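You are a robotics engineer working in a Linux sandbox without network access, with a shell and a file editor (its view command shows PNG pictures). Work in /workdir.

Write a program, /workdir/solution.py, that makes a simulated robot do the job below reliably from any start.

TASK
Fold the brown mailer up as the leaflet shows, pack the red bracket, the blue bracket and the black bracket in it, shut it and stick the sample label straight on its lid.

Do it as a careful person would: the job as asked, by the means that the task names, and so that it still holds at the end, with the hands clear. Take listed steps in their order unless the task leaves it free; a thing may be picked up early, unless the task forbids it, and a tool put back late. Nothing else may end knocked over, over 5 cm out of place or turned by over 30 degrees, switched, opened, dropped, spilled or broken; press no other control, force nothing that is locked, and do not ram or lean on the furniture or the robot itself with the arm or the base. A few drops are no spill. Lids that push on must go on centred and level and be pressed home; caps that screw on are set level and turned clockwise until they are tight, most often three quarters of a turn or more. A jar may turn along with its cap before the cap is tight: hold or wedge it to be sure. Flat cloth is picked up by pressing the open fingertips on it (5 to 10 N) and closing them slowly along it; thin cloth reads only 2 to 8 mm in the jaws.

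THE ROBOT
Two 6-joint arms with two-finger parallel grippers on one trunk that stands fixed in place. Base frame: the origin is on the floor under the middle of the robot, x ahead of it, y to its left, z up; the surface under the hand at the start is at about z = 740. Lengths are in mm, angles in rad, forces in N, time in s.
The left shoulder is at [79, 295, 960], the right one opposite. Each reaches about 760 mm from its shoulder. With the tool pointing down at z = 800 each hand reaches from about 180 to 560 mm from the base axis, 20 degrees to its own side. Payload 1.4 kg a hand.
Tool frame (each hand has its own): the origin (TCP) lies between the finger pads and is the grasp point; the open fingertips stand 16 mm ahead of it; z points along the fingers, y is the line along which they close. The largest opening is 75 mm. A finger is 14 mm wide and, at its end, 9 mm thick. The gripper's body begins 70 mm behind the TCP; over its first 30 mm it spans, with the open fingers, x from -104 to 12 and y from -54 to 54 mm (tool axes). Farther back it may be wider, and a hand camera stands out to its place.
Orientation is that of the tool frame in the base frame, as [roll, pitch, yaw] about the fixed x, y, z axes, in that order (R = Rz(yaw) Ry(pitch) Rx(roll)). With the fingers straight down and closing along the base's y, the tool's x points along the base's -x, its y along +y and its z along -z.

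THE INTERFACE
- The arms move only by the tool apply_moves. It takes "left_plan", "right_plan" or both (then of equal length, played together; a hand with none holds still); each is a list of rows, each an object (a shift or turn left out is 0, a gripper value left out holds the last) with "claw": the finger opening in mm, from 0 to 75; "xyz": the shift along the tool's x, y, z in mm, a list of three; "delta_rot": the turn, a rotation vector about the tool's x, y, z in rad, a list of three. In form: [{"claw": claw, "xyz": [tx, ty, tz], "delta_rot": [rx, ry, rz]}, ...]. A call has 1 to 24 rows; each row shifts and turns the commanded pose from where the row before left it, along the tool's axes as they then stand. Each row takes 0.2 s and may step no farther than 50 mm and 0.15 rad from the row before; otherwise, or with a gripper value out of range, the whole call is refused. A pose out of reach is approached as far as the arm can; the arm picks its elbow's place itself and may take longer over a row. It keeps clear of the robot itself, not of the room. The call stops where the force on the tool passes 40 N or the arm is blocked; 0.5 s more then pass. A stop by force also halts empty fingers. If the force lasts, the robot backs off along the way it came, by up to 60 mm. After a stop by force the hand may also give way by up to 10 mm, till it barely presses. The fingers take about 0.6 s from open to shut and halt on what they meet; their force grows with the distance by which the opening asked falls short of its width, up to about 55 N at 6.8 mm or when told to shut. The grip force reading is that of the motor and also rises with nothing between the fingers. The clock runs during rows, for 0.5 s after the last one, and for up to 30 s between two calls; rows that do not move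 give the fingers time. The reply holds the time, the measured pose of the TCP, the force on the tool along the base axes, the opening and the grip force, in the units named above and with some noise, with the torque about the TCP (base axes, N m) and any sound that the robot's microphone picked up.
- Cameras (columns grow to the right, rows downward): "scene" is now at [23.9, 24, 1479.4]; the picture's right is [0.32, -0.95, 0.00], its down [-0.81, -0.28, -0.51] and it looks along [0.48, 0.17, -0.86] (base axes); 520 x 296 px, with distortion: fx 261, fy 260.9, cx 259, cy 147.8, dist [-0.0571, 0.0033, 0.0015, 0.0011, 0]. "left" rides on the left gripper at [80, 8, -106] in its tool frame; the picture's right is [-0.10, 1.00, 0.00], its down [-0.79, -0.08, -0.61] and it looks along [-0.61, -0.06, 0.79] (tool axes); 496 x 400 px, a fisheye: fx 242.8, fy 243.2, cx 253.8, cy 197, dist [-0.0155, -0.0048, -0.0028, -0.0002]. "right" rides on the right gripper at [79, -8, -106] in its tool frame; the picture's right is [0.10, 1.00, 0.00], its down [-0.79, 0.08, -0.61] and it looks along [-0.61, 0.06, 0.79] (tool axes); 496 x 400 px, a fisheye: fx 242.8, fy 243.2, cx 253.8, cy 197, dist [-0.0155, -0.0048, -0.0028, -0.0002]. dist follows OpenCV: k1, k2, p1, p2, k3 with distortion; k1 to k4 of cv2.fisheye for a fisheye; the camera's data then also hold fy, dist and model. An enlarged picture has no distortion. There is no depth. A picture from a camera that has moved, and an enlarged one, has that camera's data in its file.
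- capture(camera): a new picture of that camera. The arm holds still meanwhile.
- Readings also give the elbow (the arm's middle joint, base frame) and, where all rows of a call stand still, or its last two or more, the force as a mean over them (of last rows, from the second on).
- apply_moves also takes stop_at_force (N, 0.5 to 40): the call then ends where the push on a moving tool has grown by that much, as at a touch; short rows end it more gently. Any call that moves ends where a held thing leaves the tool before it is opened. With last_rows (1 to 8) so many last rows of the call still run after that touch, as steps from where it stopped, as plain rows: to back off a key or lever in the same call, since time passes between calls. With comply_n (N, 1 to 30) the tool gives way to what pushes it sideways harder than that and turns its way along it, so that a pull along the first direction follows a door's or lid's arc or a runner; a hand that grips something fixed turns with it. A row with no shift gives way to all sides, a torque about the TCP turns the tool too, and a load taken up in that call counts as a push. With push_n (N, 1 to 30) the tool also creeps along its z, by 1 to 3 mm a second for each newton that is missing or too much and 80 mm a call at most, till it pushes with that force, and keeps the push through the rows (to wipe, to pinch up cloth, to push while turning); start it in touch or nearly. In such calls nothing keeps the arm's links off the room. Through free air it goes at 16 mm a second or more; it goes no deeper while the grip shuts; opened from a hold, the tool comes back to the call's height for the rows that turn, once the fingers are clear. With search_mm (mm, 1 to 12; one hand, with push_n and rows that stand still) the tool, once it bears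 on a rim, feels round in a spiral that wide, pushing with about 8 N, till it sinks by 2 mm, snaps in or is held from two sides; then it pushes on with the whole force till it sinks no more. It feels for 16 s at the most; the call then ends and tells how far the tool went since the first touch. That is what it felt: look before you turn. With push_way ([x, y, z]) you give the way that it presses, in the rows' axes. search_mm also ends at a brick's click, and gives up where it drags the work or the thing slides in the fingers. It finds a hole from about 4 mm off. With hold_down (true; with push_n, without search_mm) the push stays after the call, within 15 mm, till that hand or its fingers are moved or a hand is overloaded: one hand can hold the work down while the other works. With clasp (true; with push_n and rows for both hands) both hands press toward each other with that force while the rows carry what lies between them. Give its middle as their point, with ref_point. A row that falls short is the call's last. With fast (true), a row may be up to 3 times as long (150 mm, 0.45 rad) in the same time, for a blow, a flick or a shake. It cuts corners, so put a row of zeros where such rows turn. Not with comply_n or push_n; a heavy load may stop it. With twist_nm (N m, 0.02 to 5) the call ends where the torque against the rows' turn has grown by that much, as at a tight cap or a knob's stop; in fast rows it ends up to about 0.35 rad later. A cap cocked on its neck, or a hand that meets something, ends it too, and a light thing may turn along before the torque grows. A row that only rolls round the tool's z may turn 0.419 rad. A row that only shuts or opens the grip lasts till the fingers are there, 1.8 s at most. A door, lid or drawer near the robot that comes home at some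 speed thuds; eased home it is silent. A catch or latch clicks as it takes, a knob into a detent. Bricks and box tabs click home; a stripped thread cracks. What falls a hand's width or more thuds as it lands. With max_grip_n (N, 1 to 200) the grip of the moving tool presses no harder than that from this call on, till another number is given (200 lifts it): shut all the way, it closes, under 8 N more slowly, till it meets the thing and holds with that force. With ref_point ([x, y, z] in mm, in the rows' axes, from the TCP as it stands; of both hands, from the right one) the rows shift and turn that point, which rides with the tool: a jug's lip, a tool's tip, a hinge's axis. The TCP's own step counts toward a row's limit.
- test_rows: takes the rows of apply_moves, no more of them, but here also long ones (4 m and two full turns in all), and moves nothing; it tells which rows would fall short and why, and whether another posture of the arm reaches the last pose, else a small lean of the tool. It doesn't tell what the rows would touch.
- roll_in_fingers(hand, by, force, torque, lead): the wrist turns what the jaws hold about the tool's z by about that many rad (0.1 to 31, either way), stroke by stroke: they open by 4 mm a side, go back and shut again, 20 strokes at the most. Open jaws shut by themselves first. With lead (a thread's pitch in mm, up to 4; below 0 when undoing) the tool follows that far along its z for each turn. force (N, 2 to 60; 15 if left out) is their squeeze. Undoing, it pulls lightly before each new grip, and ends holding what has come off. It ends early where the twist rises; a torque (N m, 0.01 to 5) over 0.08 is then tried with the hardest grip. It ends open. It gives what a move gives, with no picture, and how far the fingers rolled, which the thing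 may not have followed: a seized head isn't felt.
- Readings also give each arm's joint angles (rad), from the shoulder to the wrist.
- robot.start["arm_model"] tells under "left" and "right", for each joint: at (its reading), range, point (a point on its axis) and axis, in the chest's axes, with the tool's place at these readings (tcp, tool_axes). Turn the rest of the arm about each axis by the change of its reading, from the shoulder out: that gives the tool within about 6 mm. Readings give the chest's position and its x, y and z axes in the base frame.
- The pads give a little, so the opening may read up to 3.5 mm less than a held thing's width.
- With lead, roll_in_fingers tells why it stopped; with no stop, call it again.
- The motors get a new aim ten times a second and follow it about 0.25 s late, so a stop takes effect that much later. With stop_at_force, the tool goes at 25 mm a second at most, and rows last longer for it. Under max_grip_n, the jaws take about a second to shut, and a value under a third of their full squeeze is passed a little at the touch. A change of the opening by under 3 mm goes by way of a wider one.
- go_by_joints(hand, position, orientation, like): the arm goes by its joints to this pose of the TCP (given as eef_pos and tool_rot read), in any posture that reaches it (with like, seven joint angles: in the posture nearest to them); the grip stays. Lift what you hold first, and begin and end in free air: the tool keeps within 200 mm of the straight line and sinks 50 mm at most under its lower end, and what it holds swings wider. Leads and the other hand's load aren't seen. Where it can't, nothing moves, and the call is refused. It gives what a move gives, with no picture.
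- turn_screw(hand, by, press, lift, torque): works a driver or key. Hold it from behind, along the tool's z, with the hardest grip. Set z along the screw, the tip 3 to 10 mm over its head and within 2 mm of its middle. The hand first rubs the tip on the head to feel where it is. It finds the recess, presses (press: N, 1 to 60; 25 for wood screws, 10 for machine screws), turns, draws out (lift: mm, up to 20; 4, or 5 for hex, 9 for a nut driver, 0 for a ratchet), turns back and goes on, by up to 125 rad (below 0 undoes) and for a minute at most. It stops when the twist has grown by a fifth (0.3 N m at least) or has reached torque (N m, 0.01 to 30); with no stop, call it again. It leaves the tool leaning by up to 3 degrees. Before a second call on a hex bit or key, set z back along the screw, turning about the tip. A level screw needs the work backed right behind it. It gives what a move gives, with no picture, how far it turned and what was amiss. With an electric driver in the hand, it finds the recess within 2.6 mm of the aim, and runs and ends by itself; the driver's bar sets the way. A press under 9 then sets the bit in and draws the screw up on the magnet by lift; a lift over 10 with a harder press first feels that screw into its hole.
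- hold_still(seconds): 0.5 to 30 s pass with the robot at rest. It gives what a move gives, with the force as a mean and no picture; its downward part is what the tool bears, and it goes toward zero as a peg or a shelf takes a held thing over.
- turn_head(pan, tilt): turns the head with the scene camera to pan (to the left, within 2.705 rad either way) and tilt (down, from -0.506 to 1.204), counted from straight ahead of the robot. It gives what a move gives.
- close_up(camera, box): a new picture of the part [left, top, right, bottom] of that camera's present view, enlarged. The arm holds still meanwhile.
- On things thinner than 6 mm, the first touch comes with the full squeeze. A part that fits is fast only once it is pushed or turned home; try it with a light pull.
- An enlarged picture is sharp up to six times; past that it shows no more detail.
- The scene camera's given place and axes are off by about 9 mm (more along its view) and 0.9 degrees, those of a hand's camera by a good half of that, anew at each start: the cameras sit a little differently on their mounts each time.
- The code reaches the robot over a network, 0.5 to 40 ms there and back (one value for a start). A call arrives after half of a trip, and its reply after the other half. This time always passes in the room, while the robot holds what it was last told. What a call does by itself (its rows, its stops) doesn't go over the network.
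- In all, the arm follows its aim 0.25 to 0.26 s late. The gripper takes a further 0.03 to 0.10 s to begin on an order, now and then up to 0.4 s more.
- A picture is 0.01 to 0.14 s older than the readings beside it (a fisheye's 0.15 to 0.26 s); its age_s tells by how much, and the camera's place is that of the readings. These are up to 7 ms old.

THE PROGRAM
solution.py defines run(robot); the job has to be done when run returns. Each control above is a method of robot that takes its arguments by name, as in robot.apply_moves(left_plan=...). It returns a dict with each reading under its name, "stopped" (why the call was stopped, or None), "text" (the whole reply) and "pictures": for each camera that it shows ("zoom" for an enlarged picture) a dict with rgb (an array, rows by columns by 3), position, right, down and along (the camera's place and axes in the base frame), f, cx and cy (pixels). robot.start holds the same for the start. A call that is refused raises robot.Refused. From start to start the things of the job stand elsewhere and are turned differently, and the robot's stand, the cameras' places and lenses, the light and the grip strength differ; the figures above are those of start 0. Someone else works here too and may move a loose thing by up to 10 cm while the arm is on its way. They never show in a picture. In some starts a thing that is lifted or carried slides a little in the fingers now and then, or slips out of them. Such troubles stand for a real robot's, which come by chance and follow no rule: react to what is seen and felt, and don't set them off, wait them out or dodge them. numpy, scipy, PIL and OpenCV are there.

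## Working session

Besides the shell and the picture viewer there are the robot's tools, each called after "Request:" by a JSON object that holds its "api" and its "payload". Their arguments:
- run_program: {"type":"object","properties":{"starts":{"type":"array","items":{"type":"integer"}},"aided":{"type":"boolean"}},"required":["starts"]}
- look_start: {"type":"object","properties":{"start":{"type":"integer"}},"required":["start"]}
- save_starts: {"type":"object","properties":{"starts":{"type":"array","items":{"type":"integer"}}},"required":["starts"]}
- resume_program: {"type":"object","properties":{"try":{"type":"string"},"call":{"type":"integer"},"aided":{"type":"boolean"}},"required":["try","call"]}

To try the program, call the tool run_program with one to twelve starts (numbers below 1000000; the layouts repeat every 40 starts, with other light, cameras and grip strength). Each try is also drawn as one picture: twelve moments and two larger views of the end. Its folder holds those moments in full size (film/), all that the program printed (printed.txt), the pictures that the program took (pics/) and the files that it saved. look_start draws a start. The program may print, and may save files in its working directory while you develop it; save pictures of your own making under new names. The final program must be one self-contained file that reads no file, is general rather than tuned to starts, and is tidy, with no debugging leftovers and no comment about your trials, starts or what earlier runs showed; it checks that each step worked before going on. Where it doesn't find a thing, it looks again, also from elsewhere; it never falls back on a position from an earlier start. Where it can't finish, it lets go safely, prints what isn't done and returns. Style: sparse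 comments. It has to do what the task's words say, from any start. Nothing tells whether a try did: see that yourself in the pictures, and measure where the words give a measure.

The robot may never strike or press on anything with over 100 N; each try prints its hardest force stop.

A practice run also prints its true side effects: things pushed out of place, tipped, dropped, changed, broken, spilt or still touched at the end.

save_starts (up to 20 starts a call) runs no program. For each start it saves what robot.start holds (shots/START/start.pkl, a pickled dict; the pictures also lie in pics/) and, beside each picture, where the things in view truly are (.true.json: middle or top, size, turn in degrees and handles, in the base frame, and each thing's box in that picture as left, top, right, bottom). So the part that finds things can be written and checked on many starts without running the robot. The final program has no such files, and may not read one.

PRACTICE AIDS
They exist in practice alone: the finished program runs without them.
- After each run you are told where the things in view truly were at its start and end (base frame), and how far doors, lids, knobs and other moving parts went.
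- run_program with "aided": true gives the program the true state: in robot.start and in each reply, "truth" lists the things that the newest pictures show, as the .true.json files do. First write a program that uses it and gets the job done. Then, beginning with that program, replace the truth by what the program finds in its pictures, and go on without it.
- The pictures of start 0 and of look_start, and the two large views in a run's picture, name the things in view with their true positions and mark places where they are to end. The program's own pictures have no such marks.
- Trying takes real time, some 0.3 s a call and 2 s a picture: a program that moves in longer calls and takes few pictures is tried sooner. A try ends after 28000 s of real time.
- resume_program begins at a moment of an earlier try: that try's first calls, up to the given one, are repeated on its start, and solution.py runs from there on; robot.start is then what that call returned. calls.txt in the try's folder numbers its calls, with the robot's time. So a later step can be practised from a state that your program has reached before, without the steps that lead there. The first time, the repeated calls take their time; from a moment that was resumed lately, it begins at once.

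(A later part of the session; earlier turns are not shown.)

```bash
cd /workdir; ls; ls src exp; cat src/a_base.py
```

```text
build.py
exp
mont.py
pics
runs
shots
solution.py
src
start0
tmp
exp:
dev.py
e2.py
e3.py
e4.py
e5.py
e6.py
e7.py
e8.py
e9.py
guard.py
off.py

src:
a_base.py
b_rig.py
c_see.py
d_cal.py
import cv2
import numpy as np
from scipy.ndimage import map_coordinates
from scipy.optimize import least_squares
from scipy.spatial.transform import Rotation

TABLE = 740.0
HANDS = ("left", "right")
X, Y, Z = np.eye(3)
rad = np.radians


class Failed(Exception):
    pass


def vec(*a):
    return np.array(a, float)


def unit(v):
    v = np.asarray(v, float)
    return v / np.linalg.norm(v, axis=-1, keepdims=True)


def rot(v):
    x, y, z = v
    a = (x * x + y * y + z * z) ** 0.5
    if a < 1e-12:
        return np.eye(3)
    k = np.array([[0, -z, y], [z, 0, -x], [-y, x, 0]]) / a
    return np.eye(3) + np.sin(a) * k + (1 - np.cos(a)) * k @ k


def rotvec(r):
    return Rotation.from_matrix(r).as_rotvec()


def frame(r=np.eye(3), p=(0, 0, 0)):
    t = np.eye(4)
    t[:3, :3], t[:3, 3] = r, p
    return t


def inv(t):
    return frame(t[:3, :3].T, -t[:3, :3].T @ t[:3, 3])


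def at(t, p):
    return np.asarray(p, float) @ t[:3, :3].T + t[:3, 3]


def nudge(x):
    return frame(rot(x[3:6]), x[:3])


def hinge(point, axis, angle):
    r = rot(np.asarray(axis, float) * angle)
    return frame(r, point - r @ point)


def flat(x, y, yaw, z=TABLE):
    return frame(rot(Z * yaw), (x, y, z))


def yaw_of(t):
    return np.arctan2(t[1, 0], t[0, 0])


def wrap(a, period=2 * np.pi):
    return (a + period / 2) % period - period / 2


def blend(a, b, s):
    turn = rot(s * rotvec(b[:3, :3] @ a[:3, :3].T))
    return frame(turn @ a[:3, :3], (1 - s) * a[:3, 3] + s * b[:3, 3])


def gap(a, b):
    return np.linalg.norm(a[:3, 3] - b[:3, 3]), np.linalg.norm(rotvec(a[:3, :3].T @ b[:3, :3]))


def shifted(t, d):
    return frame(t[:3, :3], t[:3, 3] + d)


def read_pose(reply, hand):
    r = Rotation.from_euler("xyz", reply[hand + "_tool_rot"]).as_matrix()
    return frame(r, reply[hand + "_eef_pos"])


# ---------------------------------------------------------------- arms

JOINTS = [0, 1, 3, 4, 5, 6]
MASSES = vec(0, 1.4, 1.0, 0.45, 0.4, 0.7)
GIVE = vec(0, 0.00075, 0.0003, 0.0055, 0.007, 0)  # rad per N m


class Arm:
    """Kinematics. `error` holds the joints' offsets from their readings, then the shoulder's misplacement."""

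    def __init__(self, hand, start):
        model = start["arm_model"][hand]
        chest = np.array(start["chest position"], float)
        self.hand = hand
        self.side = 1 if hand == "left" else -1
        self.points = np.array(model["point"])[JOINTS] + chest
        self.axes = unit(np.array(model["axis"])[JOINTS])
        self.zero = np.array(model["at"])[JOINTS]
        self.limits = np.array(model["range"])[JOINTS]
        axes = Rotation.from_matrix(np.array(model["tool_axes"]).T).as_matrix()
        self.tool = frame(axes, model["tcp"] + chest)
        self.error = np.zeros(11)
        self.command = read_pose(start, hand)
        self.claw = 75.0
        self.note(start)

    def note(self, reply):
        self.q = np.array(reply[self.hand + "_joint angles"])[JOINTS]
        self.read = read_pose(reply, self.hand)
        self.force = np.array(reply[self.hand + "_wrist_force"])
        self.width = reply[self.hand + "_width"]

    def links(self, q):
        t, out = np.eye(4), []
        for p, a, d in zip(self.points, self.axes, q - self.zero):
            t = t @ hinge(p, a, d)
            out.append(t)
        return out

    def fk(self, q):
        return self.links(q)[-1] @ self.tool

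    def ik(self, goal, q=None):
        q = (self.q if q is None else q).copy()
        for _ in range(40):
            links = self.links(q)
            t = links[-1] @ self.tool
            err = np.r_[goal[:3, 3] - t[:3, 3], 200 * rotvec(goal[:3, :3] @ t[:3, :3].T)]
            if np.abs(err).max() < 0.02:
                return q
            axes = np.array([l[:3, :3] @ a for l, a in zip(links, self.axes)])
            arms = t[:3, 3] - np.array([at(l, p) for l, p in zip(links, self.points)])
            jac = np.c_[np.cross(axes, arms), 200 * axes].T
            step = np.linalg.solve(jac.T @ jac + 4 * np.eye(6), jac.T @ err)
            q += step * min(1, 0.5 / np.abs(step).max())
        return None

    def margin(self, q):
        return -1.0 if q is None else min((q - self.limits[:, 0]).min(), (self.limits[:, 1] - q).min())

    def sag(self, q):
        links = self.links(q)
        p = np.array([at(l, p) for l, p in zip(links, self.points)])
        axes = np.array([l[:3, :3] @ a for l, a in zip(links, self.axes)])
        centres = np.array([p[0], (p[1] + p[2]) / 2, (p[2] + p[3]) / 2, p[4], p[5],
                            at(links[-1] @ self.tool, (-40, 0, -90))])
        moments = np.cumsum((MASSES[:, None] * centres)[::-1], 0)[::-1] - np.cumsum(MASSES[::-1])[::-1, None] * p
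        return GIVE * 9.81e-3 * (moments[:, 0] * axes[:, 1] - moments[:, 1] * axes[:, 0])

    def shoulder(self, error):
        return frame(p=error[6:9]) @ hinge(self.points[0], (error[9], error[10], 0), 1)

    def truly(self, q, error=None, sag=None):
        error = self.error if error is None else error
        return self.shoulder(error) @ self.fk(q + error[:6] + (self.sag(q) if sag is None else sag))

    def solve(self, goal):
        """Joint readings that put the tool truly at goal."""
        q = self.ik(inv(self.shoulder(self.error)) @ goal, self.zero)
        return None if q is None else wrap(q - self.error[:6] - self.sag(q))

    def reaches(self, goal, margin=0.04):
        return self.margin(self.solve(goal)) > margin

    def order(self, goal):
        q = self.solve(goal)
        if self.margin(q) < 0:
            raise Failed("a pose is out of the %s arm's reach" % self.hand)
        return self.fk(q)

    @property
    def pose(self):
        return self.truly(self.q)

    @property
    def aim(self):
        return self.truly(self.ik(self.command))


# ---------------------------------------------------------------- cameras

def camera_pose(pic):
    axes = np.column_stack([pic["right"], pic["down"], pic["along"]])
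    return frame(Rotation.from_matrix(axes).as_matrix(), pic["position"])


def pixels(pic, q):
    x, y, z = q[..., 0], q[..., 1], q[..., 2]
    if pic.get("model") == "fisheye":
        r = np.hypot(x, y) + 1e-9
        th = np.arctan2(r, z)
        s = th * np.polyval(np.r_[pic["dist"][::-1], 1], th * th) / r
        u, v = x * s, y * s
    else:
        u, v = x / np.maximum(z, 1), y / np.maximum(z, 1)
        if pic.get("model") == "radial":
            k1, k2, p1, p2, k3 = pic["dist"]
            r2 = np.minimum(u * u + v * v, 3)
            s = 1 + r2 * (k1 + r2 * (k2 + r2 * k3))
            u, v = (u * s + 2 * p1 * u * v + p2 * (r2 + 2 * u * u),
                    v * s + p1 * (r2 + 2 * v * v) + 2 * p2 * u * v)
    return np.stack([pic["cx"] + pic["f"] * u, pic["cy"] + pic.get("fy", pic["f"]) * v], -1)


def project(pic, cam, points):
    return pixels(pic, at(inv(cam), points))


def sample(image, uv):
    return map_coordinates(image, [uv[..., 1], uv[..., 0]], order=1, cval=np.nan)
```

```bash
cd /workdir; cat src/b_rig.py; cat exp/dev.py; cat exp/e7.py
```

```text
# ---------------------------------------------------------------- the robot

DOWN = np.diag([-1.0, 1.0, -1.0])


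class Eye:
    """What a camera's true mount (error[:6]) and lens (error[6:9]) have beyond the given ones."""

    def __init__(self, pic):
        self.pic = {k: v for k, v in pic.items() if k != "rgb"}
        self.tone = bench_tone(pic)
        self.nominal = np.eye(4)
        self.error = np.zeros(9)
        self.tips = [None, None]

    def corrected(self, pic, error=None):
        scale, du, dv = (self.error if error is None else error)[6:9]
        zoom = pic["f"] / self.pic["f"]
        return dict(pic, f=pic["f"] * (1 + scale), fy=pic.get("fy", pic["f"]) * (1 + scale),
                    cx=pic["cx"] + du * zoom, cy=pic["cy"] + dv * zoom)


class Rig:
    """Moves both hands along true poses and keeps track of what they were told."""

    def __init__(self, robot):
        self.robot = robot
        self.arms = {h: Arm(h, robot.start) for h in HANDS}
        self.last = robot.start
        self.eyes = {name: Eye(pic) for name, pic in robot.start["pictures"].items()}
        for hand, arm in self.arms.items():
            self.eyes[hand].nominal = inv(arm.fk(arm.q)) @ camera_pose(robot.start["pictures"][hand])

    def __getitem__(self, hand):
        return self.arms[hand]

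    def call(self, name, **args):
        reply = getattr(self.robot, name)(**args)
        if "left_eef_pos" in reply:
            self.last = reply
            for arm in self.arms.values():
                arm.note(reply)
        return reply

    def play(self, paths, **options):
        """paths: hand -> [(commanded pose, opening)], one row each. Returns why it stopped."""
        count = max(len(p) for p in paths.values())
        for first in range(0, count, 24):
            plans, ends = {}, {}
            for hand, path in paths.items():
                here, rows = self[hand].command, []
                for k in range(first, min(first + 24, count)):
                    pose, claw = path[min(k, len(path) - 1)]
                    step = inv(here) @ pose
                    shift, turn = step[:3, 3].round(1), rotvec(step[:3, :3]).round(3)
                    rows.append({"xyz": shift.tolist(), "delta_rot": turn.tolist(),
                                 "claw": float(np.clip(claw, 0, 75))})
                    here = here @ frame(rot(turn), shift)
                plans[hand + "_plan"], ends[hand] = rows, (here, claw)
            reply = self.call("apply_moves", **plans, **options)
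            for hand, (pose, claw) in ends.items():
                self[hand].command = self[hand].read if reply["stopped"] else pose
                self[hand].claw = claw
            if reply["stopped"]:
                return reply["stopped"]
        return None

    def move(self, step=25.0, turn=0.12, rest=0, options=None, **ways):
        """ways: hand -> true pose, (pose, opening), or a list of these; both hands go leg by leg."""
        ways = {h: w if isinstance(w, list) else [w] for h, w in ways.items()}
        paths = {h: [] for h in ways}
        here = {h: (self[h].aim, self[h].claw) for h in ways}
        for k in range(max(map(len, ways.values()))):
            goals = {}
            for hand, way in ways.items():
                leg = way[min(k, len(way) - 1)]
                goals[hand] = leg if isinstance(leg, tuple) else (leg, here[hand][1])
            spans = [gap(here[h][0], goals[h][0]) for h in ways]
            count = int(np.ceil(max(max(d / step, a / turn, 1) for d, a in spans)))
            for hand in ways:
                (a, ca), (b, cb) = here[hand], goals[hand]
                paths[hand] += [(self[hand].order(blend(a, b, s)), ca + s * (cb - ca))
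                                for s in np.arange(1, count + 1) / count]
            here = goals
        for path in paths.values():
            path += [path[-1]] * rest
        return self.play(paths, **(options or {}))

    def jump(self, hand, pose):
        arm = self[hand]
        q = arm.solve(pose)
        order = arm.order(pose)
        self.call("go_by_joints", hand=hand, position=order[:3, 3].tolist(),
                  orientation=Rotation.from_matrix(order[:3, :3]).as_euler("xyz").tolist(),
                  like=np.insert(q, 2, 0).tolist())
        arm.command = order

    def grip(self, rest=0, options=None, **claws):
        return self.play({h: [(self[h].command, c)] * (1 + rest) for h, c in claws.items()}, **(options or {}))

    def look(self, camera, box=None):
        if box is None:
            pic = self.call("capture", camera=camera)["pictures"][camera]
        else:
            pic = self.call("close_up", camera=camera, box=[int(b) for b in box])["pictures"]["zoom"]
        eye = self.eyes[camera]
        base = camera_pose(pic) if camera == "scene" else self[camera].pose @ eye.nominal
        view = View(eye.corrected(pic), base @ nudge(eye.error), eye.tone)
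        view.raw = pic
        return view


TIP = vec(1, 0, 16)


def heading(angle):
    return vec(np.cos(angle), np.sin(angle), 0)


def attitude(camera, toward=0, tilt=0):
    """Fingers down with the camera standing out to one bearing, then pointed toward another (degrees)."""
    return rot(np.cross(-Z, heading(rad(toward))) * rad(tilt)) @ rot(Z * rad(camera - 180)) @ DOWN


def tip_at(r, point, tip=TIP):
    return frame(r, point - r @ tip)
import pickle, base64, zlib
np.set_printoptions(suppress=True,linewidth=200,precision=2)
def save_state(rig,name,**extra):
    d={'arms':{h:a.__dict__ for h,a in rig.arms.items()},'eyes':{h:a.__dict__ for h,a in rig.eyes.items()},'extra':extra,'calls':getattr(rig,'ncalls',0)}
    pickle.dump(d,open(name+'.state','wb')); print('STATE',name,'call',d['calls'])
def load_state(robot):
    d=pickle.loads(zlib.decompress(base64.b64decode(STATE)))
    g=Rig.__new__(Rig); g.robot=robot; g.last=robot.start; g.arms={}; g.eyes={}; g.ncalls=d['calls']
    for h,v in d['arms'].items(): g.arms[h]=Arm.__new__(Arm); g.arms[h].__dict__.update(v)
    for h,v in d['eyes'].items(): g.eyes[h]=Eye.__new__(Eye); g.eyes[h].__dict__.update(v)
    return g,d['extra']
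_call=Rig.call
def _counted(self,name,**a):
    self.ncalls=getattr(self,'ncalls',0)+1
    r=_call(self,name,**a)
    odd=[l for l in r['text'].split('\n') if not l.startswith(('clock','left_','right_','chest','head pan','taken','stops so far')) and 'joints allow' not in l and 'times; it has' not in l]
    if odd or r['stopped']: print('  [%d]'%self.ncalls,r['stopped'],odd)
    if 'truth' in r: self.truth=r['truth']
    return r
Rig.call=_counted
def angles(g):
    out={}
    for t in getattr(g,'truth',[]):
        if 'now' in t: out[''.join(w[0] for w in t['name'].split()[2:])]=t['now']
        if t['name']=='brown mailer': out['box']=(t['centre'],t['yaw'],t['tilt'])
    return out
def show(g,tag='',cam='scene',B=None,pts=None):
    if B is not None and cam=='scene':
        p=at(B,np.array([[x,y,z] for x in(-220,220) for y in(-130,230) for z in (0,60)]) if pts is None else pts)
        g.look('scene',zoom_box(g,p))
    else: g.look(cam)
    print(tag,'#%d'%g.ncalls,' '.join('%s=%s'%kv for kv in angles(g).items() if kv[0]=='box' or abs(kv[1])>0.5))
def rel(g,h,B,tip=None):
    return at(inv(B)@g[h].pose,TIP if tip is None else tip), B[:3,:3].T@g[h].force
def run(robot):
    g,e=load_state(robot); B=e['box']; yb=np.degrees(yaw_of(B))
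    H=B@frame(rot(Z*np.pi),(-90.2,-80,0))   # x outward from hinge
    R0=attitude(yb-90); L=51.8
    sgn=-np.sign((H[:3,:3].T@R0[:,1])[0])   # tool y sign toward A
    def P(psi,press,w,D):
        R=rot(H[:3,1]*-rad(psi))@R0
        return tip_at(R,at(H,(-D,0,3-press)),vec(1,sgn*(w/2+9),16))
    def st(tag):
        A=g['left']; T=inv(H)@A.pose
        print(tag,'A',at(T,(1,sgn*A.width/2,16))[::2],'B',at(T,(1,-sgn*A.width/2,16))[::2],A.width,g.last['left_grip_force'],A.force[2],end='')
        g.look('left'); a=angles(g); print('  ',a.get('lfe'),a['box'][0][:2] if 'box' in a else ''); return a.get('lfe')
    def go(way):
        return g.play({'left':[(g['left'].order(p),c) for p,c in way]})
    phi0=0
    for stage in range(2):
        D=17
        edge=lambda p: vec(D+L*np.cos(p)+1.5*np.sin(p),L*np.sin(p)-1.5*np.cos(p)-1.5)
        e0=edge(rad(phi0)); w0=e0[0]-9; s=e0[1] if stage else 0
        g.move(left=[(P(-2,-80,w0+11,D+8),w0+11),P(-2,-10,w0+11,D+8)]); g.move(step=4,left=P(-2,25,w0+11,D+8),rest=1)
        g.grip(left=w0+1); st('down'); claw=w0-2.6; g.grip(left=claw,rest=1); st('shut')
        way=[]
        for p in np.arange(phi0+2,120,2):
            e1=edge(rad(p)); w=np.sqrt(e1@e1-s*s); psi=np.degrees(np.arctan2(e1[1],e1[0])-np.arctan2(s,w))
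            if psi>35: break
            if w-9-claw<1.2:
                go(way+way[-1:]); way=[]; st('%d %.0f %.1f'%(p,psi,claw))
                claw-=3.1; D-=max(0,w-9-claw-2.6); g.grip(left=claw); st('step')
            way.append((P(psi,25+psi/4,w-9,D),claw))
        go(way+way[-1:]); st(p)
        g.grip(left=75,rest=2); 
        g.move(left=P(10,-60,74,D)); phi0=st('free')
        save_state(g,'a%d'%stage,box=B)
```

View /workdir/start0/pics/000_scene.png

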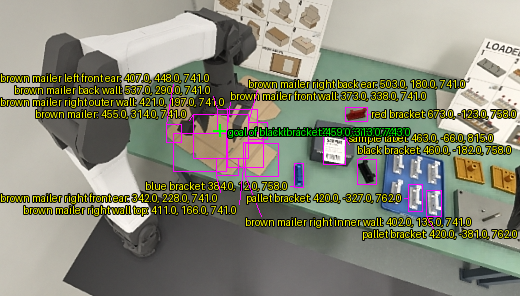

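```bash
cd /workdir; cat src/c_see.py; cat src/d_cal.py; cat exp/e3.py exp/off.py
```

```text
# ---------------------------------------------------------------- the mailer

CARD = 3.0
MID = CARD / 2
WALL_X, WALL_Y, EAR_X, WING_X = 93.4, 56.6, 90.2, 82.6
TOP_X, INNER_X, END_X = 151.4, 158.2, 213.8
LID_Y, TUCK_Y, END_Y = 114.5, 224.6, 277.0


def both(half):
    return np.array(half + [(-x, y) for x, y in half[::-1] if x], float)


OUTLINE = both([
    (0, -103.3), (5.5, -104.8), (9.5, -108.8), (11, -114.3), (90.2, -114.3), (90.2, -112.5), (117.5, -110.8),
    (142, -96.8), (142, -64), (138, -60), (142, -58.2), (151.4, -58.2), (151.4, -53.9), (213.8, -50.8),
    (213.8, -41), (216, -39.5), (216, -20), (213.8, -18.5), (213.8, 18.5), (216, 20), (216, 39.5), (213.8, 41),
    (213.8, 50.8), (151.4, 53.9), (151.4, 58.2), (142, 58.2), (138, 60), (142, 64), (142, 96.8), (117.5, 110.8),
    (90.2, 112.5), (90.2, 114.5), (92.3, 119.2), (102.6, 125.6), (114.7, 138.7), (130.8, 164.3), (130.8, 201.2),
    (82.6, 217.6), (82.6, 224.6), (77.1, 224.6), (77.1, 253), (76.1, 260.7), (72.2, 268.4), (64.7, 274.5),
    (54.5, 277)])


def edge_points(poly, step=5.0, shortest=7.0):
    """Points along a counter-clockwise outline, and the outward normals there."""
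    points, normals = [], []
    for a, b in zip(poly, np.roll(poly, -1, 0)):
        length = np.linalg.norm(b - a)
        if length >= shortest:
            t = (b - a) / length
            count = max(1, int(length / step))
            for s in 2 + (length - 4) * (np.arange(count) + 0.5) / count:
                points.append([*(a + t * s), 0])
                normals.append([t[1], -t[0], 0])
    return np.array(points), np.array(normals)


# ---------------------------------------------------------------- seeing

class View:
    """A picture, its camera's believed pose, and how like card or bench each pixel is."""

    def __init__(self, pic, cam, tone):
        self.pic, self.cam = pic, cam
        f = np.log(pic["rgb"].astype(np.float32) + 4)
        self.red = f[..., 0] - f[..., 1] - tone[0]
        self.blue = f[..., 2] - f[..., 1] - tone[1]
        self.light = pic["rgb"].mean(-1, dtype=np.float32) / tone[2]
        self.card = (self.red - 1.5 * self.blue) / 0.5
        self.green = 1 - (self.red + 0.583 * self.blue) / 0.292

    def px(self, points):
        return project(self.pic, self.cam, points)


def bench_tone(pic):
    rgb = cv2.blur(pic["rgb"].astype(np.float32), (3, 3))
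    f = np.log(rgb + 4)
    u, v = f[..., 0] - f[..., 1], f[..., 2] - f[..., 1]
    ok = (rgb[..., 1] > 70) & (u < -0.08) & (u > -0.6) & (v < 0) & (v > -0.45) & (u + v < -0.24)
    return np.median(u[ok]), np.median(v[ok]), np.median(rgb[ok].mean(-1))


def plan_grid(z, cell, xs=(100, 900), ys=(-600, 700)):
    gx, gy = np.meshgrid(np.arange(*xs, cell), np.arange(*ys, cell), indexing="ij")
    return np.stack([gx, gy, np.full(gx.shape, z)], -1)


def find_blank(view):
    """Rough pose of the flat blank in a scene view, and how well it fits (0 to 1)."""
    cell, half = 4.0, 62
    grid = plan_grid(TABLE + CARD, cell)
    uv = view.px(grid)
    light = np.nan_to_num(sample(view.light, uv))
    card = np.nan_to_num(sample(view.card, uv))
    is_card = (card > 0.55) & (card < 1.7) & (light > 0.55)
    is_bench = (np.nan_to_num(sample(view.green, uv)) > 0.55) & (light > 0.5)
    vote = is_card.astype(np.float32) - is_bench
    middle, best = vec(0, 70), (-np.inf,)
    for yaw in rad(np.arange(0, 360, 3)):
        poly = (OUTLINE - middle) @ rot(Z * yaw)[:2, :2].T / cell + half
        inside = cv2.fillPoly(np.zeros((2 * half + 1,) * 2, np.uint8), [np.rint(poly[:, ::-1]).astype(np.int32)], 1)
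        ring = cv2.dilate(inside, np.ones((9, 9), np.uint8)) - inside
        kernel = inside.astype(np.float32) - ring
        score = cv2.filter2D(vote, -1, kernel, borderType=cv2.BORDER_CONSTANT) / np.abs(kernel).sum()
        k = np.unravel_index(score.argmax(), score.shape)
        if score[k] > best[0]:
            best = score[k], grid[k], yaw
    score, p, yaw = best
    return flat(p[0], p[1], yaw) @ frame(p=(0, -middle[1], 0)), score


def card_edges(view, uv, normal, reach):
    """How far along each normal the card gives way to the bench, or nan."""
    s = np.arange(-reach - 3, reach + 3.1, 0.5)
    line = uv[:, None] + s[:, None] * normal[:, None]
    red, card = sample(view.red, line), sample(view.card, line)
    green, light = sample(view.green, line), sample(view.light, line)
    inner, outer = slice(0, -13), slice(13, None)
    middle = (red[:, inner] + red[:, outer]) / 2
    here, ahead = red[:, 6:-7], red[:, 7:-6]
    ok = ((here > middle) & (ahead <= middle) & (card[:, inner] > 0.6) & (green[:, outer] > 0.6)
          & (light[:, inner] > 0.45) & (light[:, outer] > 0.45))
    where = np.where(ok, s[6:-7] + 0.5 * (here - middle) / np.maximum(here - ahead, 1e-6), np.inf)
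    found = where[np.arange(len(uv)), np.abs(where).argmin(1)]
    return np.where(np.isfinite(found), found, np.nan)


def image_normals(view, cam, points, tangents, outward):
    uv = project(view.pic, cam, points)
    t = unit(project(view.pic, cam, points + tangents) - uv + 1e-9)
    n = np.c_[t[:, 1], -t[:, 0]]
    return uv, n * np.sign(((project(view.pic, cam, points + outward) - uv) * n).sum(1))[:, None]


def sight_blank(view, blank, reaches=(24, 14, 7, 4, 3)):
    """Matches the flat blank's outline: its points, their outward normals, their pixels and the normals there."""
    points, outward = edge_points(OUTLINE)
    start = inv(blank) @ view.cam
    facing = ((start[:3, 3] - points) * outward).sum(1) > 0
    points[:, 2] = np.where(facing, MID, CARD)
    x = np.zeros(6)
    for reach in reaches:
        uv, n = image_normals(view, start @ nudge(x), points, np.cross(Z, outward), outward)
        d = card_edges(view, uv, n, reach)
        ok = np.isfinite(d)
        if ok.sum() < 60:
            return None
        seen = uv[ok] + n[ok] * d[ok, None]

        def misfit(x):
            off = ((project(view.pic, start @ nudge(x), points[ok]) - seen) * n[ok]).sum(1)
            return np.r_[off, x[:3] / 40, x[3:] / 0.2]

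        fit = least_squares(misfit, x, loss="soft_l1", f_scale=reach / 8, x_scale=[1, 1, 1, .004, .004, .004])
        x = fit.x
    if np.median(np.abs(fit.fun)) > 0.9:
        return None
    return {"points": points[ok], "seen": seen, "normal": n[ok], "cam": start @ nudge(x), "pic": view.pic}


def find_tip(pic, light, guess):
    """The topmost point of the dark finger near a guessed pixel."""
    u0, v0 = int(guess[0]) - 24, int(guess[1]) - 24
    patch = cv2.resize(light[v0:v0 + 64, u0:u0 + 48], None, fx=4, fy=4, interpolation=cv2.INTER_CUBIC)
    level = (np.percentile(patch, 8) + np.median(patch[:64])) / 2
    _, parts = cv2.connectedComponents((patch < level).astype(np.uint8))
    roots = parts[-1][parts[-1] > 0]
    if not len(roots):
        return None
    v, u = np.nonzero(parts == np.bincount(roots).argmax())
    top = v <= v.min() + 4
    if v.min() == 0 or np.ptp(u[top]) > 28:
        return None
    return vec(u0 + (u[top].mean() + 0.5) / 4 - 0.5, v0 + v.min() / 4 - 0.5)


# ---------------------------------------------------------------- calibration against the flat blank

TIPS = np.array([[6.2, -39.0, 16.0], [6.2, 39.0, 16.0]])
EYE_SPREAD = vec(4, 4, 8, .008, .008, .008, .01, 1, 1)


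def survey_poses(arm, eye, blank, count):
    """Well spread postures from which the hand's camera sees the blank."""
    target = at(blank, (0, 50, 0))
    bearing = np.arctan2(*(target - arm.points[0])[1::-1])
    found = []
    for roll in rad(np.arange(-100, 101, 25)):
        for pitch in rad([-10, 10, 30, 50]):
            for lean in rad([-25, 0, 25]):
                for aside in (-0.25, 0.25):
                    r = rot(Z * bearing) @ rot(-Y * pitch) @ rot(X * lean) @ rot(Z * roll) @ DOWN
                    ray = r @ eye.nominal[:3, :3] @ unit([aside, -0.3, 1])
                    if ray[2] > -0.55:
                        continue
                    place = target + ray * 265 / ray[2] - r @ eye.nominal[:3, 3]
                    pose = frame(r, place)
                    wrist = at(pose, (-44, 0, -150))
                    if not (880 < place[2] < 1000 and -60 < arm.side * wrist[1] + 150 < 540 and place[0] < 560):
                        continue
                    q = arm.solve(pose)
                    if arm.margin(q) > 0.12:
                        found.append((pose, q))
    chosen = []
    while found and len(chosen) < count:
        apart = [min([np.linalg.norm((q - c) * [2, 1.5, 1.5, 1.5, 1.5, 0.7]) for _, c in chosen], default=-abs(q[5]))
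                 for _, q in found]
        chosen.append(found.pop(int(np.argmax(apart))))
    return [pose for pose, q in sorted(chosen, key=lambda c: c[1][5])]


def survey(rig, hand, blank, count):
    sights, lights = [], []
    for pose in survey_poses(rig[hand], rig.eyes[hand], blank, count):
        try:
            rig.jump(hand, pose)
        except rig.robot.Refused:
            continue
        rig.call("hold_still", seconds=0.6)
        view = rig.look(hand)
        sight = sight_blank(view, blank)
        if sight:
            sights.append(dict(sight, pic=view.raw, camera=hand, q=rig[hand].q.copy()))
        lights.append(view.light)
    if lights:
        eye = rig.eyes[hand]
        light = np.percentile(lights, 70, axis=0).astype(np.float32)
        eye.tips = [find_tip(eye.pic, light, project(eye.pic, eye.nominal, tip)) for tip in TIPS]
    return sights


def adjust(rig, placings):
    """Fits joints, cameras and the blank's poses to all sights. placings: [(rough blank pose, sights)]."""
    spread, index = [], {}

    def add(key, values):
        index[key] = slice(len(spread), len(spread) + len(values))
        spread.extend(values)

    terms = []
    for name in rig.eyes:
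        add(name, EYE_SPREAD * (1.5 if name == "scene" else 1))
        add((name, "edge"), [0.7])
    for hand in HANDS:
        add((hand, "joints"), [.015, .008, .008, .03, .035, .04, 4, 4, 3, .01, .015])

    def edge_term(k, blank, sight, key):
        name = sight["camera"]
        eye = rig.eyes[name]
        sag = None if name == "scene" else rig[name].sag(sight["q"])

        def term(x):
            if name == "scene":
                base = camera_pose(sight["pic"])
            else:
                base = rig[name].truly(sight["q"] + x[index[key]], x[index[name, "joints"]], sag) @ eye.nominal
            error, (dx, dy, dyaw) = x[index[name]], x[index[k]]
            uv = project(eye.corrected(sight["pic"], error), base @ nudge(error),
                         at(blank @ flat(dx, dy, dyaw, 0), sight["points"]))
            return (((uv - sight["seen"]) * sight["normal"]).sum(1) + x[index[name, "edge"]]) / 0.6

        return term, [name, (name, "edge"), k] + ([] if name == "scene" else [(name, "joints"), key])

    def tip_term(hand, tip, seen):
        eye = rig.eyes[hand]

        def term(x):
            error = x[index[hand]]
            return (project(eye.corrected(eye.pic, error), eye.nominal @ nudge(error), tip) - seen) / 0.5

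        return term, [hand]

    for k, (blank, sights) in enumerate(placings):
        add(k, [50, 50, 0.2])
        for j, sight in enumerate(sights):
            if sight["camera"] != "scene":
                add((k, j), [0.001] * 3 + [0.0015] * 3)
            terms.append(edge_term(k, blank, sight, (k, j)))
    for hand in HANDS:
        terms += [tip_term(hand, tip, seen) for tip, seen in zip(TIPS, rig.eyes[hand].tips) if seen is not None]

    spread = np.array(spread)
    x, basis = np.zeros(len(spread)), np.diag(spread) * 1e-5
    for tolerance in (np.inf, np.inf, 8, 4, 2, 1, 1, 1):
        normal, pull = np.eye(len(x)), x / spread
        for term, keys in terms:
            cols = np.concatenate([np.arange(len(x))[index[key]] for key in keys])
            r = term(x)
            jac = np.array([term(x + basis[c]) - r for c in cols]) / 1e-5
            weighted = jac / (1 + (r / (tolerance * (1 if len(keys) > 1 else 3))) ** 2)
            normal[np.ix_(cols, cols)] += weighted @ jac.T
            pull[cols] += weighted @ r
        x = x - np.linalg.solve(normal, pull) * spread
    for name, eye in rig.eyes.items():
        eye.error = x[index[name]]
    for hand in HANDS:
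        rig[hand].error = x[index[hand, "joints"]]
    misfit = max(np.median(np.abs(term(x))) for term, keys in terms if len(keys) > 1)
    return [blank @ flat(*x[index[k]], 0) for k, (blank, _) in enumerate(placings)], misfit


def zoom_box(rig, points, pad=6):
    """The part of the scene picture that holds these points."""
    eye = rig.eyes["scene"]
    uv = project(eye.corrected(eye.pic), camera_pose(eye.pic) @ nudge(eye.error), points)
    return np.r_[np.maximum(uv.min(0) - pad, 0), np.minimum(uv.max(0) + pad, (519, 295))]


def sight_from_head(rig, blank):
    view = rig.look("scene", zoom_box(rig, at(blank, np.c_[OUTLINE, 0 * OUTLINE[:, 0]]), 12))
    sight = sight_blank(view, blank)
    return [dict(sight, pic=view.raw, camera="scene")] if sight else []


def park(rig, hand):
    rig.jump(hand, frame(rot(Z * -0.0) @ DOWN, (270, rig[hand].side * 370, 1010)))
def run(robot):
    g=Rig(robot)
    for h in HANDS: park(g,h)
    B,sc=find_blank(g.look('scene')); print(B[:2,3],np.degrees(yaw_of(B)),sc)
    S=sight_from_head(g,B)
    for h in HANDS:
        S+=survey(g,h,B,9); park(g,h)
        print(h,len(S),g.eyes[h].tips)
    pickle.dump((B,S,robot.start,{h:g.eyes[h].tips for h in HANDS}),open('sights.pkl','wb'))
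    (B,),mis=adjust(g,[(B,S)])
    print(B[:2,3],np.degrees(yaw_of(B)),mis)
    for h in HANDS: print(h,g[h].error)
    for h,e in g.eyes.items(): print(h,e.error*[1,1,1,57,57,57,100,1,1])
    save_state(g,'cal',box=B)
# offline: exec(open('exp/off.py').read()); g,e=offline('runs/008_start6/cal.state')
import glob,base64,zlib,types
for _p in sorted(glob.glob('/workdir/src/[a-y]_*.py'))+['/workdir/exp/dev.py','/workdir/exp/guard.py']: exec(open(_p).read())
def offline(path):
    global STATE
    STATE=base64.b64encode(zlib.compress(open(path,'rb').read()))
    return load_state(types.SimpleNamespace(start={}))
```

```bash
cd /workdir; ls runs/027_start6 runs/027_start6/pics; python3 -c "
import json
d=json.load(open('shots/6/pics/000_scene.true.json'))
for k,v in d.items():
    if isinstance(v,list):
        for t in v:
            if 'pallet' not in t['name']: print(t)
    else: print(k,v)
" | cut -c1-420
```

```text
runs/027_start6:
a0.state
a1.state
calls.txt
film
film.png
pics
printed.txt
solution.py

runs/027_start6/pics:
077_left.json
077_left.png
079_left.json
079_left.png
082_left.json
082_left.png
084_left.json
084_left.png
086_left.json
086_left.png
088_left.json
088_left.png
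091_left.json
091_left.png
094_left.json
094_left.png
099_left.json
099_left.png
101_left.json
101_left.png
103_left.json
103_left.png
106_left.json
106_left.png
108_left.json
108_left.png
110_left.json
110_left.png
113_left.json
113_left.png
115_left.json
115_left.png
117_left.json
117_left.png
120_left.json
120_left.png
time_s 0.0
{'name': 'brown mailer', 'centre': [451.0, 53.0, 741.0], 'size': [186.0, 113.0, 3.0], 'yaw': -86.0, 'tilt': 0, 'foot_top_z': [740.0, 743.0], 'box': [211, 150, 259, 179]}
{'name': 'red bracket', 'centre': [473.0, -246.0, 758.0], 'size': [24.0, 66.0, 36.0], 'yaw': -1.0, 'tilt': 0, 'foot_top_z': [740.0, 776.0], 'box': [309, 145, 329, 155]}
{'name': 'brown mailer inside', 'top': [455.0, 53.0, 743.0], 'size': [142.0, 86.0], 'yaw': -86.0}
{'name': 'blue bracket', 'centre': [364.0, -201.0, 758.0], 'size': [24.0, 66.0, 36.0], 'yaw': 106.0, 'tilt': 0, 'foot_top_z': [740.0, 776.0], 'box': [304, 167, 319, 189]}
{'name': 'black bracket', 'centre': [401.0, -269.0, 758.0], 'size': [24.0, 66.0, 36.0], 'yaw': -48.0, 'tilt': 0, 'foot_top_z': [740.0, 776.0], 'box': [319, 158, 339, 177]}
{'name': 'sample label', 'centre': [614.0, -165.0, 815.0], 'size': [60.0, 80.0, 0.0], 'yaw': -74.0, 'tilt': 0, 'foot_top_z': [815.0, 816.0], 'box': [282, 101, 306, 121]}
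{'name': 'brown mailer front wall', 'centre': [367.0, 46.0, 741.0], 'moves': 'turns', 'axis': [-0.08, 1.0, 0.0], 'pivot': [395.0, 48.0, 741.0], 'now': 0.0, 'shut_open': [90.0, 0.0], 'box': [213, 173, 267, 194]}
{'name': 'brown mailer right front ear', 'centre': [376.0, -68.0, 741.0], 'handles': [[382.0, -87.0, 741.0]], 'moves': 'turns', 'axis': [-1.0, -0.08, 0.0], 'pivot': [372.0, -44.0, 741.0], 'now': -0.0, 'shut_open': [90.0, 0.0], 'box': [265, 171, 281, 187]}
{'name': 'brown mailer right inner wall', 'centre': [466.0, -134.0, 741.0], 'handles': [[467.0, -154.0, 741.0]], 'moves': 'turns', 'axis': [-1.0, -0.08, 0.0], 'pivot': [463.0, -105.0, 741.0], 'now': 0.0, 'shut_open': [90.0, 0.0], 'box': [278, 142, 298, 169]}
{'name': 'brown mailer left front ear', 'centre': [359.0, 161.0, 741.0], 'handles': [[361.0, 181.0, 741.0]], 'moves': 'turns', 'axis': [1.0, 0.08, 0.0], 'pivot': [359.0, 136.0, 741.0], 'now': -0.0, 'shut_open': [90.0, 0.0], 'box': [197, 179, 213, 194]}
{'name': 'brown mailer right wall top', 'centre': [463.0, -102.0, 741.0], 'moves': 'turns', 'axis': [-1.0, -0.08, 0.0], 'pivot': [463.0, -98.0, 741.0], 'now': 0.0, 'shut_open': [90.0, 0.0], 'box': [276, 144, 283, 169]}
{'name': 'brown mailer right outer wall', 'centre': [461.0, -70.0, 741.0], 'moves': 'turns', 'axis': [-1.0, -0.08, 0.0], 'pivot': [458.0, -40.0, 741.0], 'now': -0.0, 'shut_open': [90.0, 0.0], 'box': [268, 143, 282, 172]}
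{'name': 'brown mailer left outer wall', 'centre': [442.0, 175.0, 741.0], 'moves': 'turns', 'axis': [1.0, 0.08, 0.0], 'pivot': [444.0, 146.0, 741.0], 'now': -0.0, 'shut_open': [90.0, 0.0], 'box': [195, 150, 212, 181]}
```

```bash
cd /workdir; cat runs/027_start6/printed.txt | cut -c1-200; cat exp/e9.py | head -50; python3 - <<'E'
import json,numpy as np,pickle,glob
H={}
for n in range(40):
  for f in glob.glob('shots/%d/pics/*.true.json'%n):
    d=json.load(open(f)); L=[v for v in d.values() if isinstance(v,list)][0]
    b=[t for t in L if t['name']=='brown mailer']
    if not b: continue
    b=b[0]; a=np.radians(b['yaw']); R=np.array([[np.cos(a),-np.sin(a)],[np.sin(a),np.cos(a)]])
    for t in L:
        if 'handles' in t and 'mailer' in t['name']:
            H.setdefault(t['name'],[]).append((np.array(t['handles'])[:,:2]-b['centre'][:2])@R)
for k,v in H.items(): print(k,np.mean(v,0).round(1).tolist())
E
```

```text
down A [-12.27   1.8 ] B [49.78 -0.51] 62.1 8.5 14.1   0.1 [452.0, 51.0]
shut A [-9.6   2.39] B [48.65  0.04] 58.3 5.9 14.6   0.4 [453.0, 50.0]
26 17 57.2 A [-9.45  2.89] B [46.32 17.27] 57.6 0.9 13.8   20.0 [453.0, 50.0]
step A [-8.45  3.7 ] B [45.3  18.29] 55.7 7.3 11.9   21.0 [453.0, 50.0]
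38 27 54.1 A [-8.04  4.37] B [41.49 27.6 ] 54.7 3.3 13.1   32.8 [453.0, 50.0]
step A [-5.72  4.47] B [39.73 25.79] 50.2 0.0 13.2   10.5 [453.0, 47.0]
48 A [-5.97  5.63] B [35.38 34.08] 50.2 0.1 11.6   10.5 [453.0, 47.0]
free A [-3.98 62.57] B [69.99 76.15] 75.2 0.2 -1.7   10.5 [453.0, 47.0]
STATE a0 call 79
down A [-12.29   2.13] B [47.77 -0.3 ] 60.1 0.8 12.6   10.5 [453.0, 49.0]
shut A [-11.19   2.08] B [46.67 -0.25] 57.9 4.6 13.5   10.3 [453.0, 49.0]
28 14 56.6 A [-11.55   2.76] B [44.85 13.39] 57.4 0.4 13.7   25.7 [453.0, 49.0]
step A [-9.16  3.09] B [43.01 12.99] 53.1 0.1 11.3   23.0 [453.0, 48.0]
40 23 53.5 A [-8.95  3.76] B [40.71 22.28] 53.0 0.0 12.7   32.2 [453.0, 48.0]
step A [-7.86  3.77] B [38.54 21.27] 49.6 0.1 12.7   11.6 [453.0, 48.0]
52 34 50.4 A [-8.28  5.4 ] B [33.77 31.5 ] 49.5 0.2 12.3   11.6 [453.0, 48.0]
step A [-5.69  5.26] B [33.76 29.87] 46.5 0.1 11.9   11.6 [453.0, 49.0]
54.5 A [-5.52  5.42] B [33.38 30.87] 46.5 0.0 11.4   11.6 [453.0, 49.0]
free A [-3.34 63.52] B [69.88 76.74] 74.4 0.0 -0.8   11.6 [453.0, 49.0]
STATE a1 call 102
def run(robot):
    g,e=load_state(robot); B=e['box']
    g.grip(left=0,right=0)
    rng=np.random.default_rng(1); log=[]
    for base in range(4):
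        c={h:frame(attitude(180+g[h].side*rng.uniform(-70,0),-g[h].side*60,rng.uniform(0,30)),(rng.uniform(330,480),g[h].side*rng.uniform(130,250),880)) for h in HANDS}
        g.move(**c)
        for k in range(20):
            sc=rng.choice([2,6,20]); step=rng.choice([3,25])
            c2={h:c[h]@nudge(np.r_[rng.normal(0,sc,3),rng.normal(0,sc/400,3)]) for h in HANDS}
            prev={h:(g[h].q.copy(),g[h].command.copy()) for h in HANDS}
            g.move(step=step,rest=k%2*2,**c2)
            r=g.last
            for h in HANDS: log.append(dict(h=h,q0=prev[h][0],c0=prev[h][1],q=g[h].q.copy(),c=g[h].command.copy(),read=g[h].read,f=g[h].force,t=np.array(r[h+'_ft_torque']),step=step,rest=k%2))
    pickle.dump(log,open('log.pkl','wb'))
brown mailer right front ear [[134.3, -80.4]]
brown mailer right inner wall [[207.4, 0.1]]
brown mailer right back ear [[134.2, 80.2]]
brown mailer left front ear [[-134.5, -80.1]]
brown mailer right lid wing [[123.9, 181.7]]
brown mailer left back ear [[-134.3, 80.4]]
brown mailer left inner wall [[-207.5, 0.4]]
brown mailer left lid wing [[-122.9, 182.2]]
```

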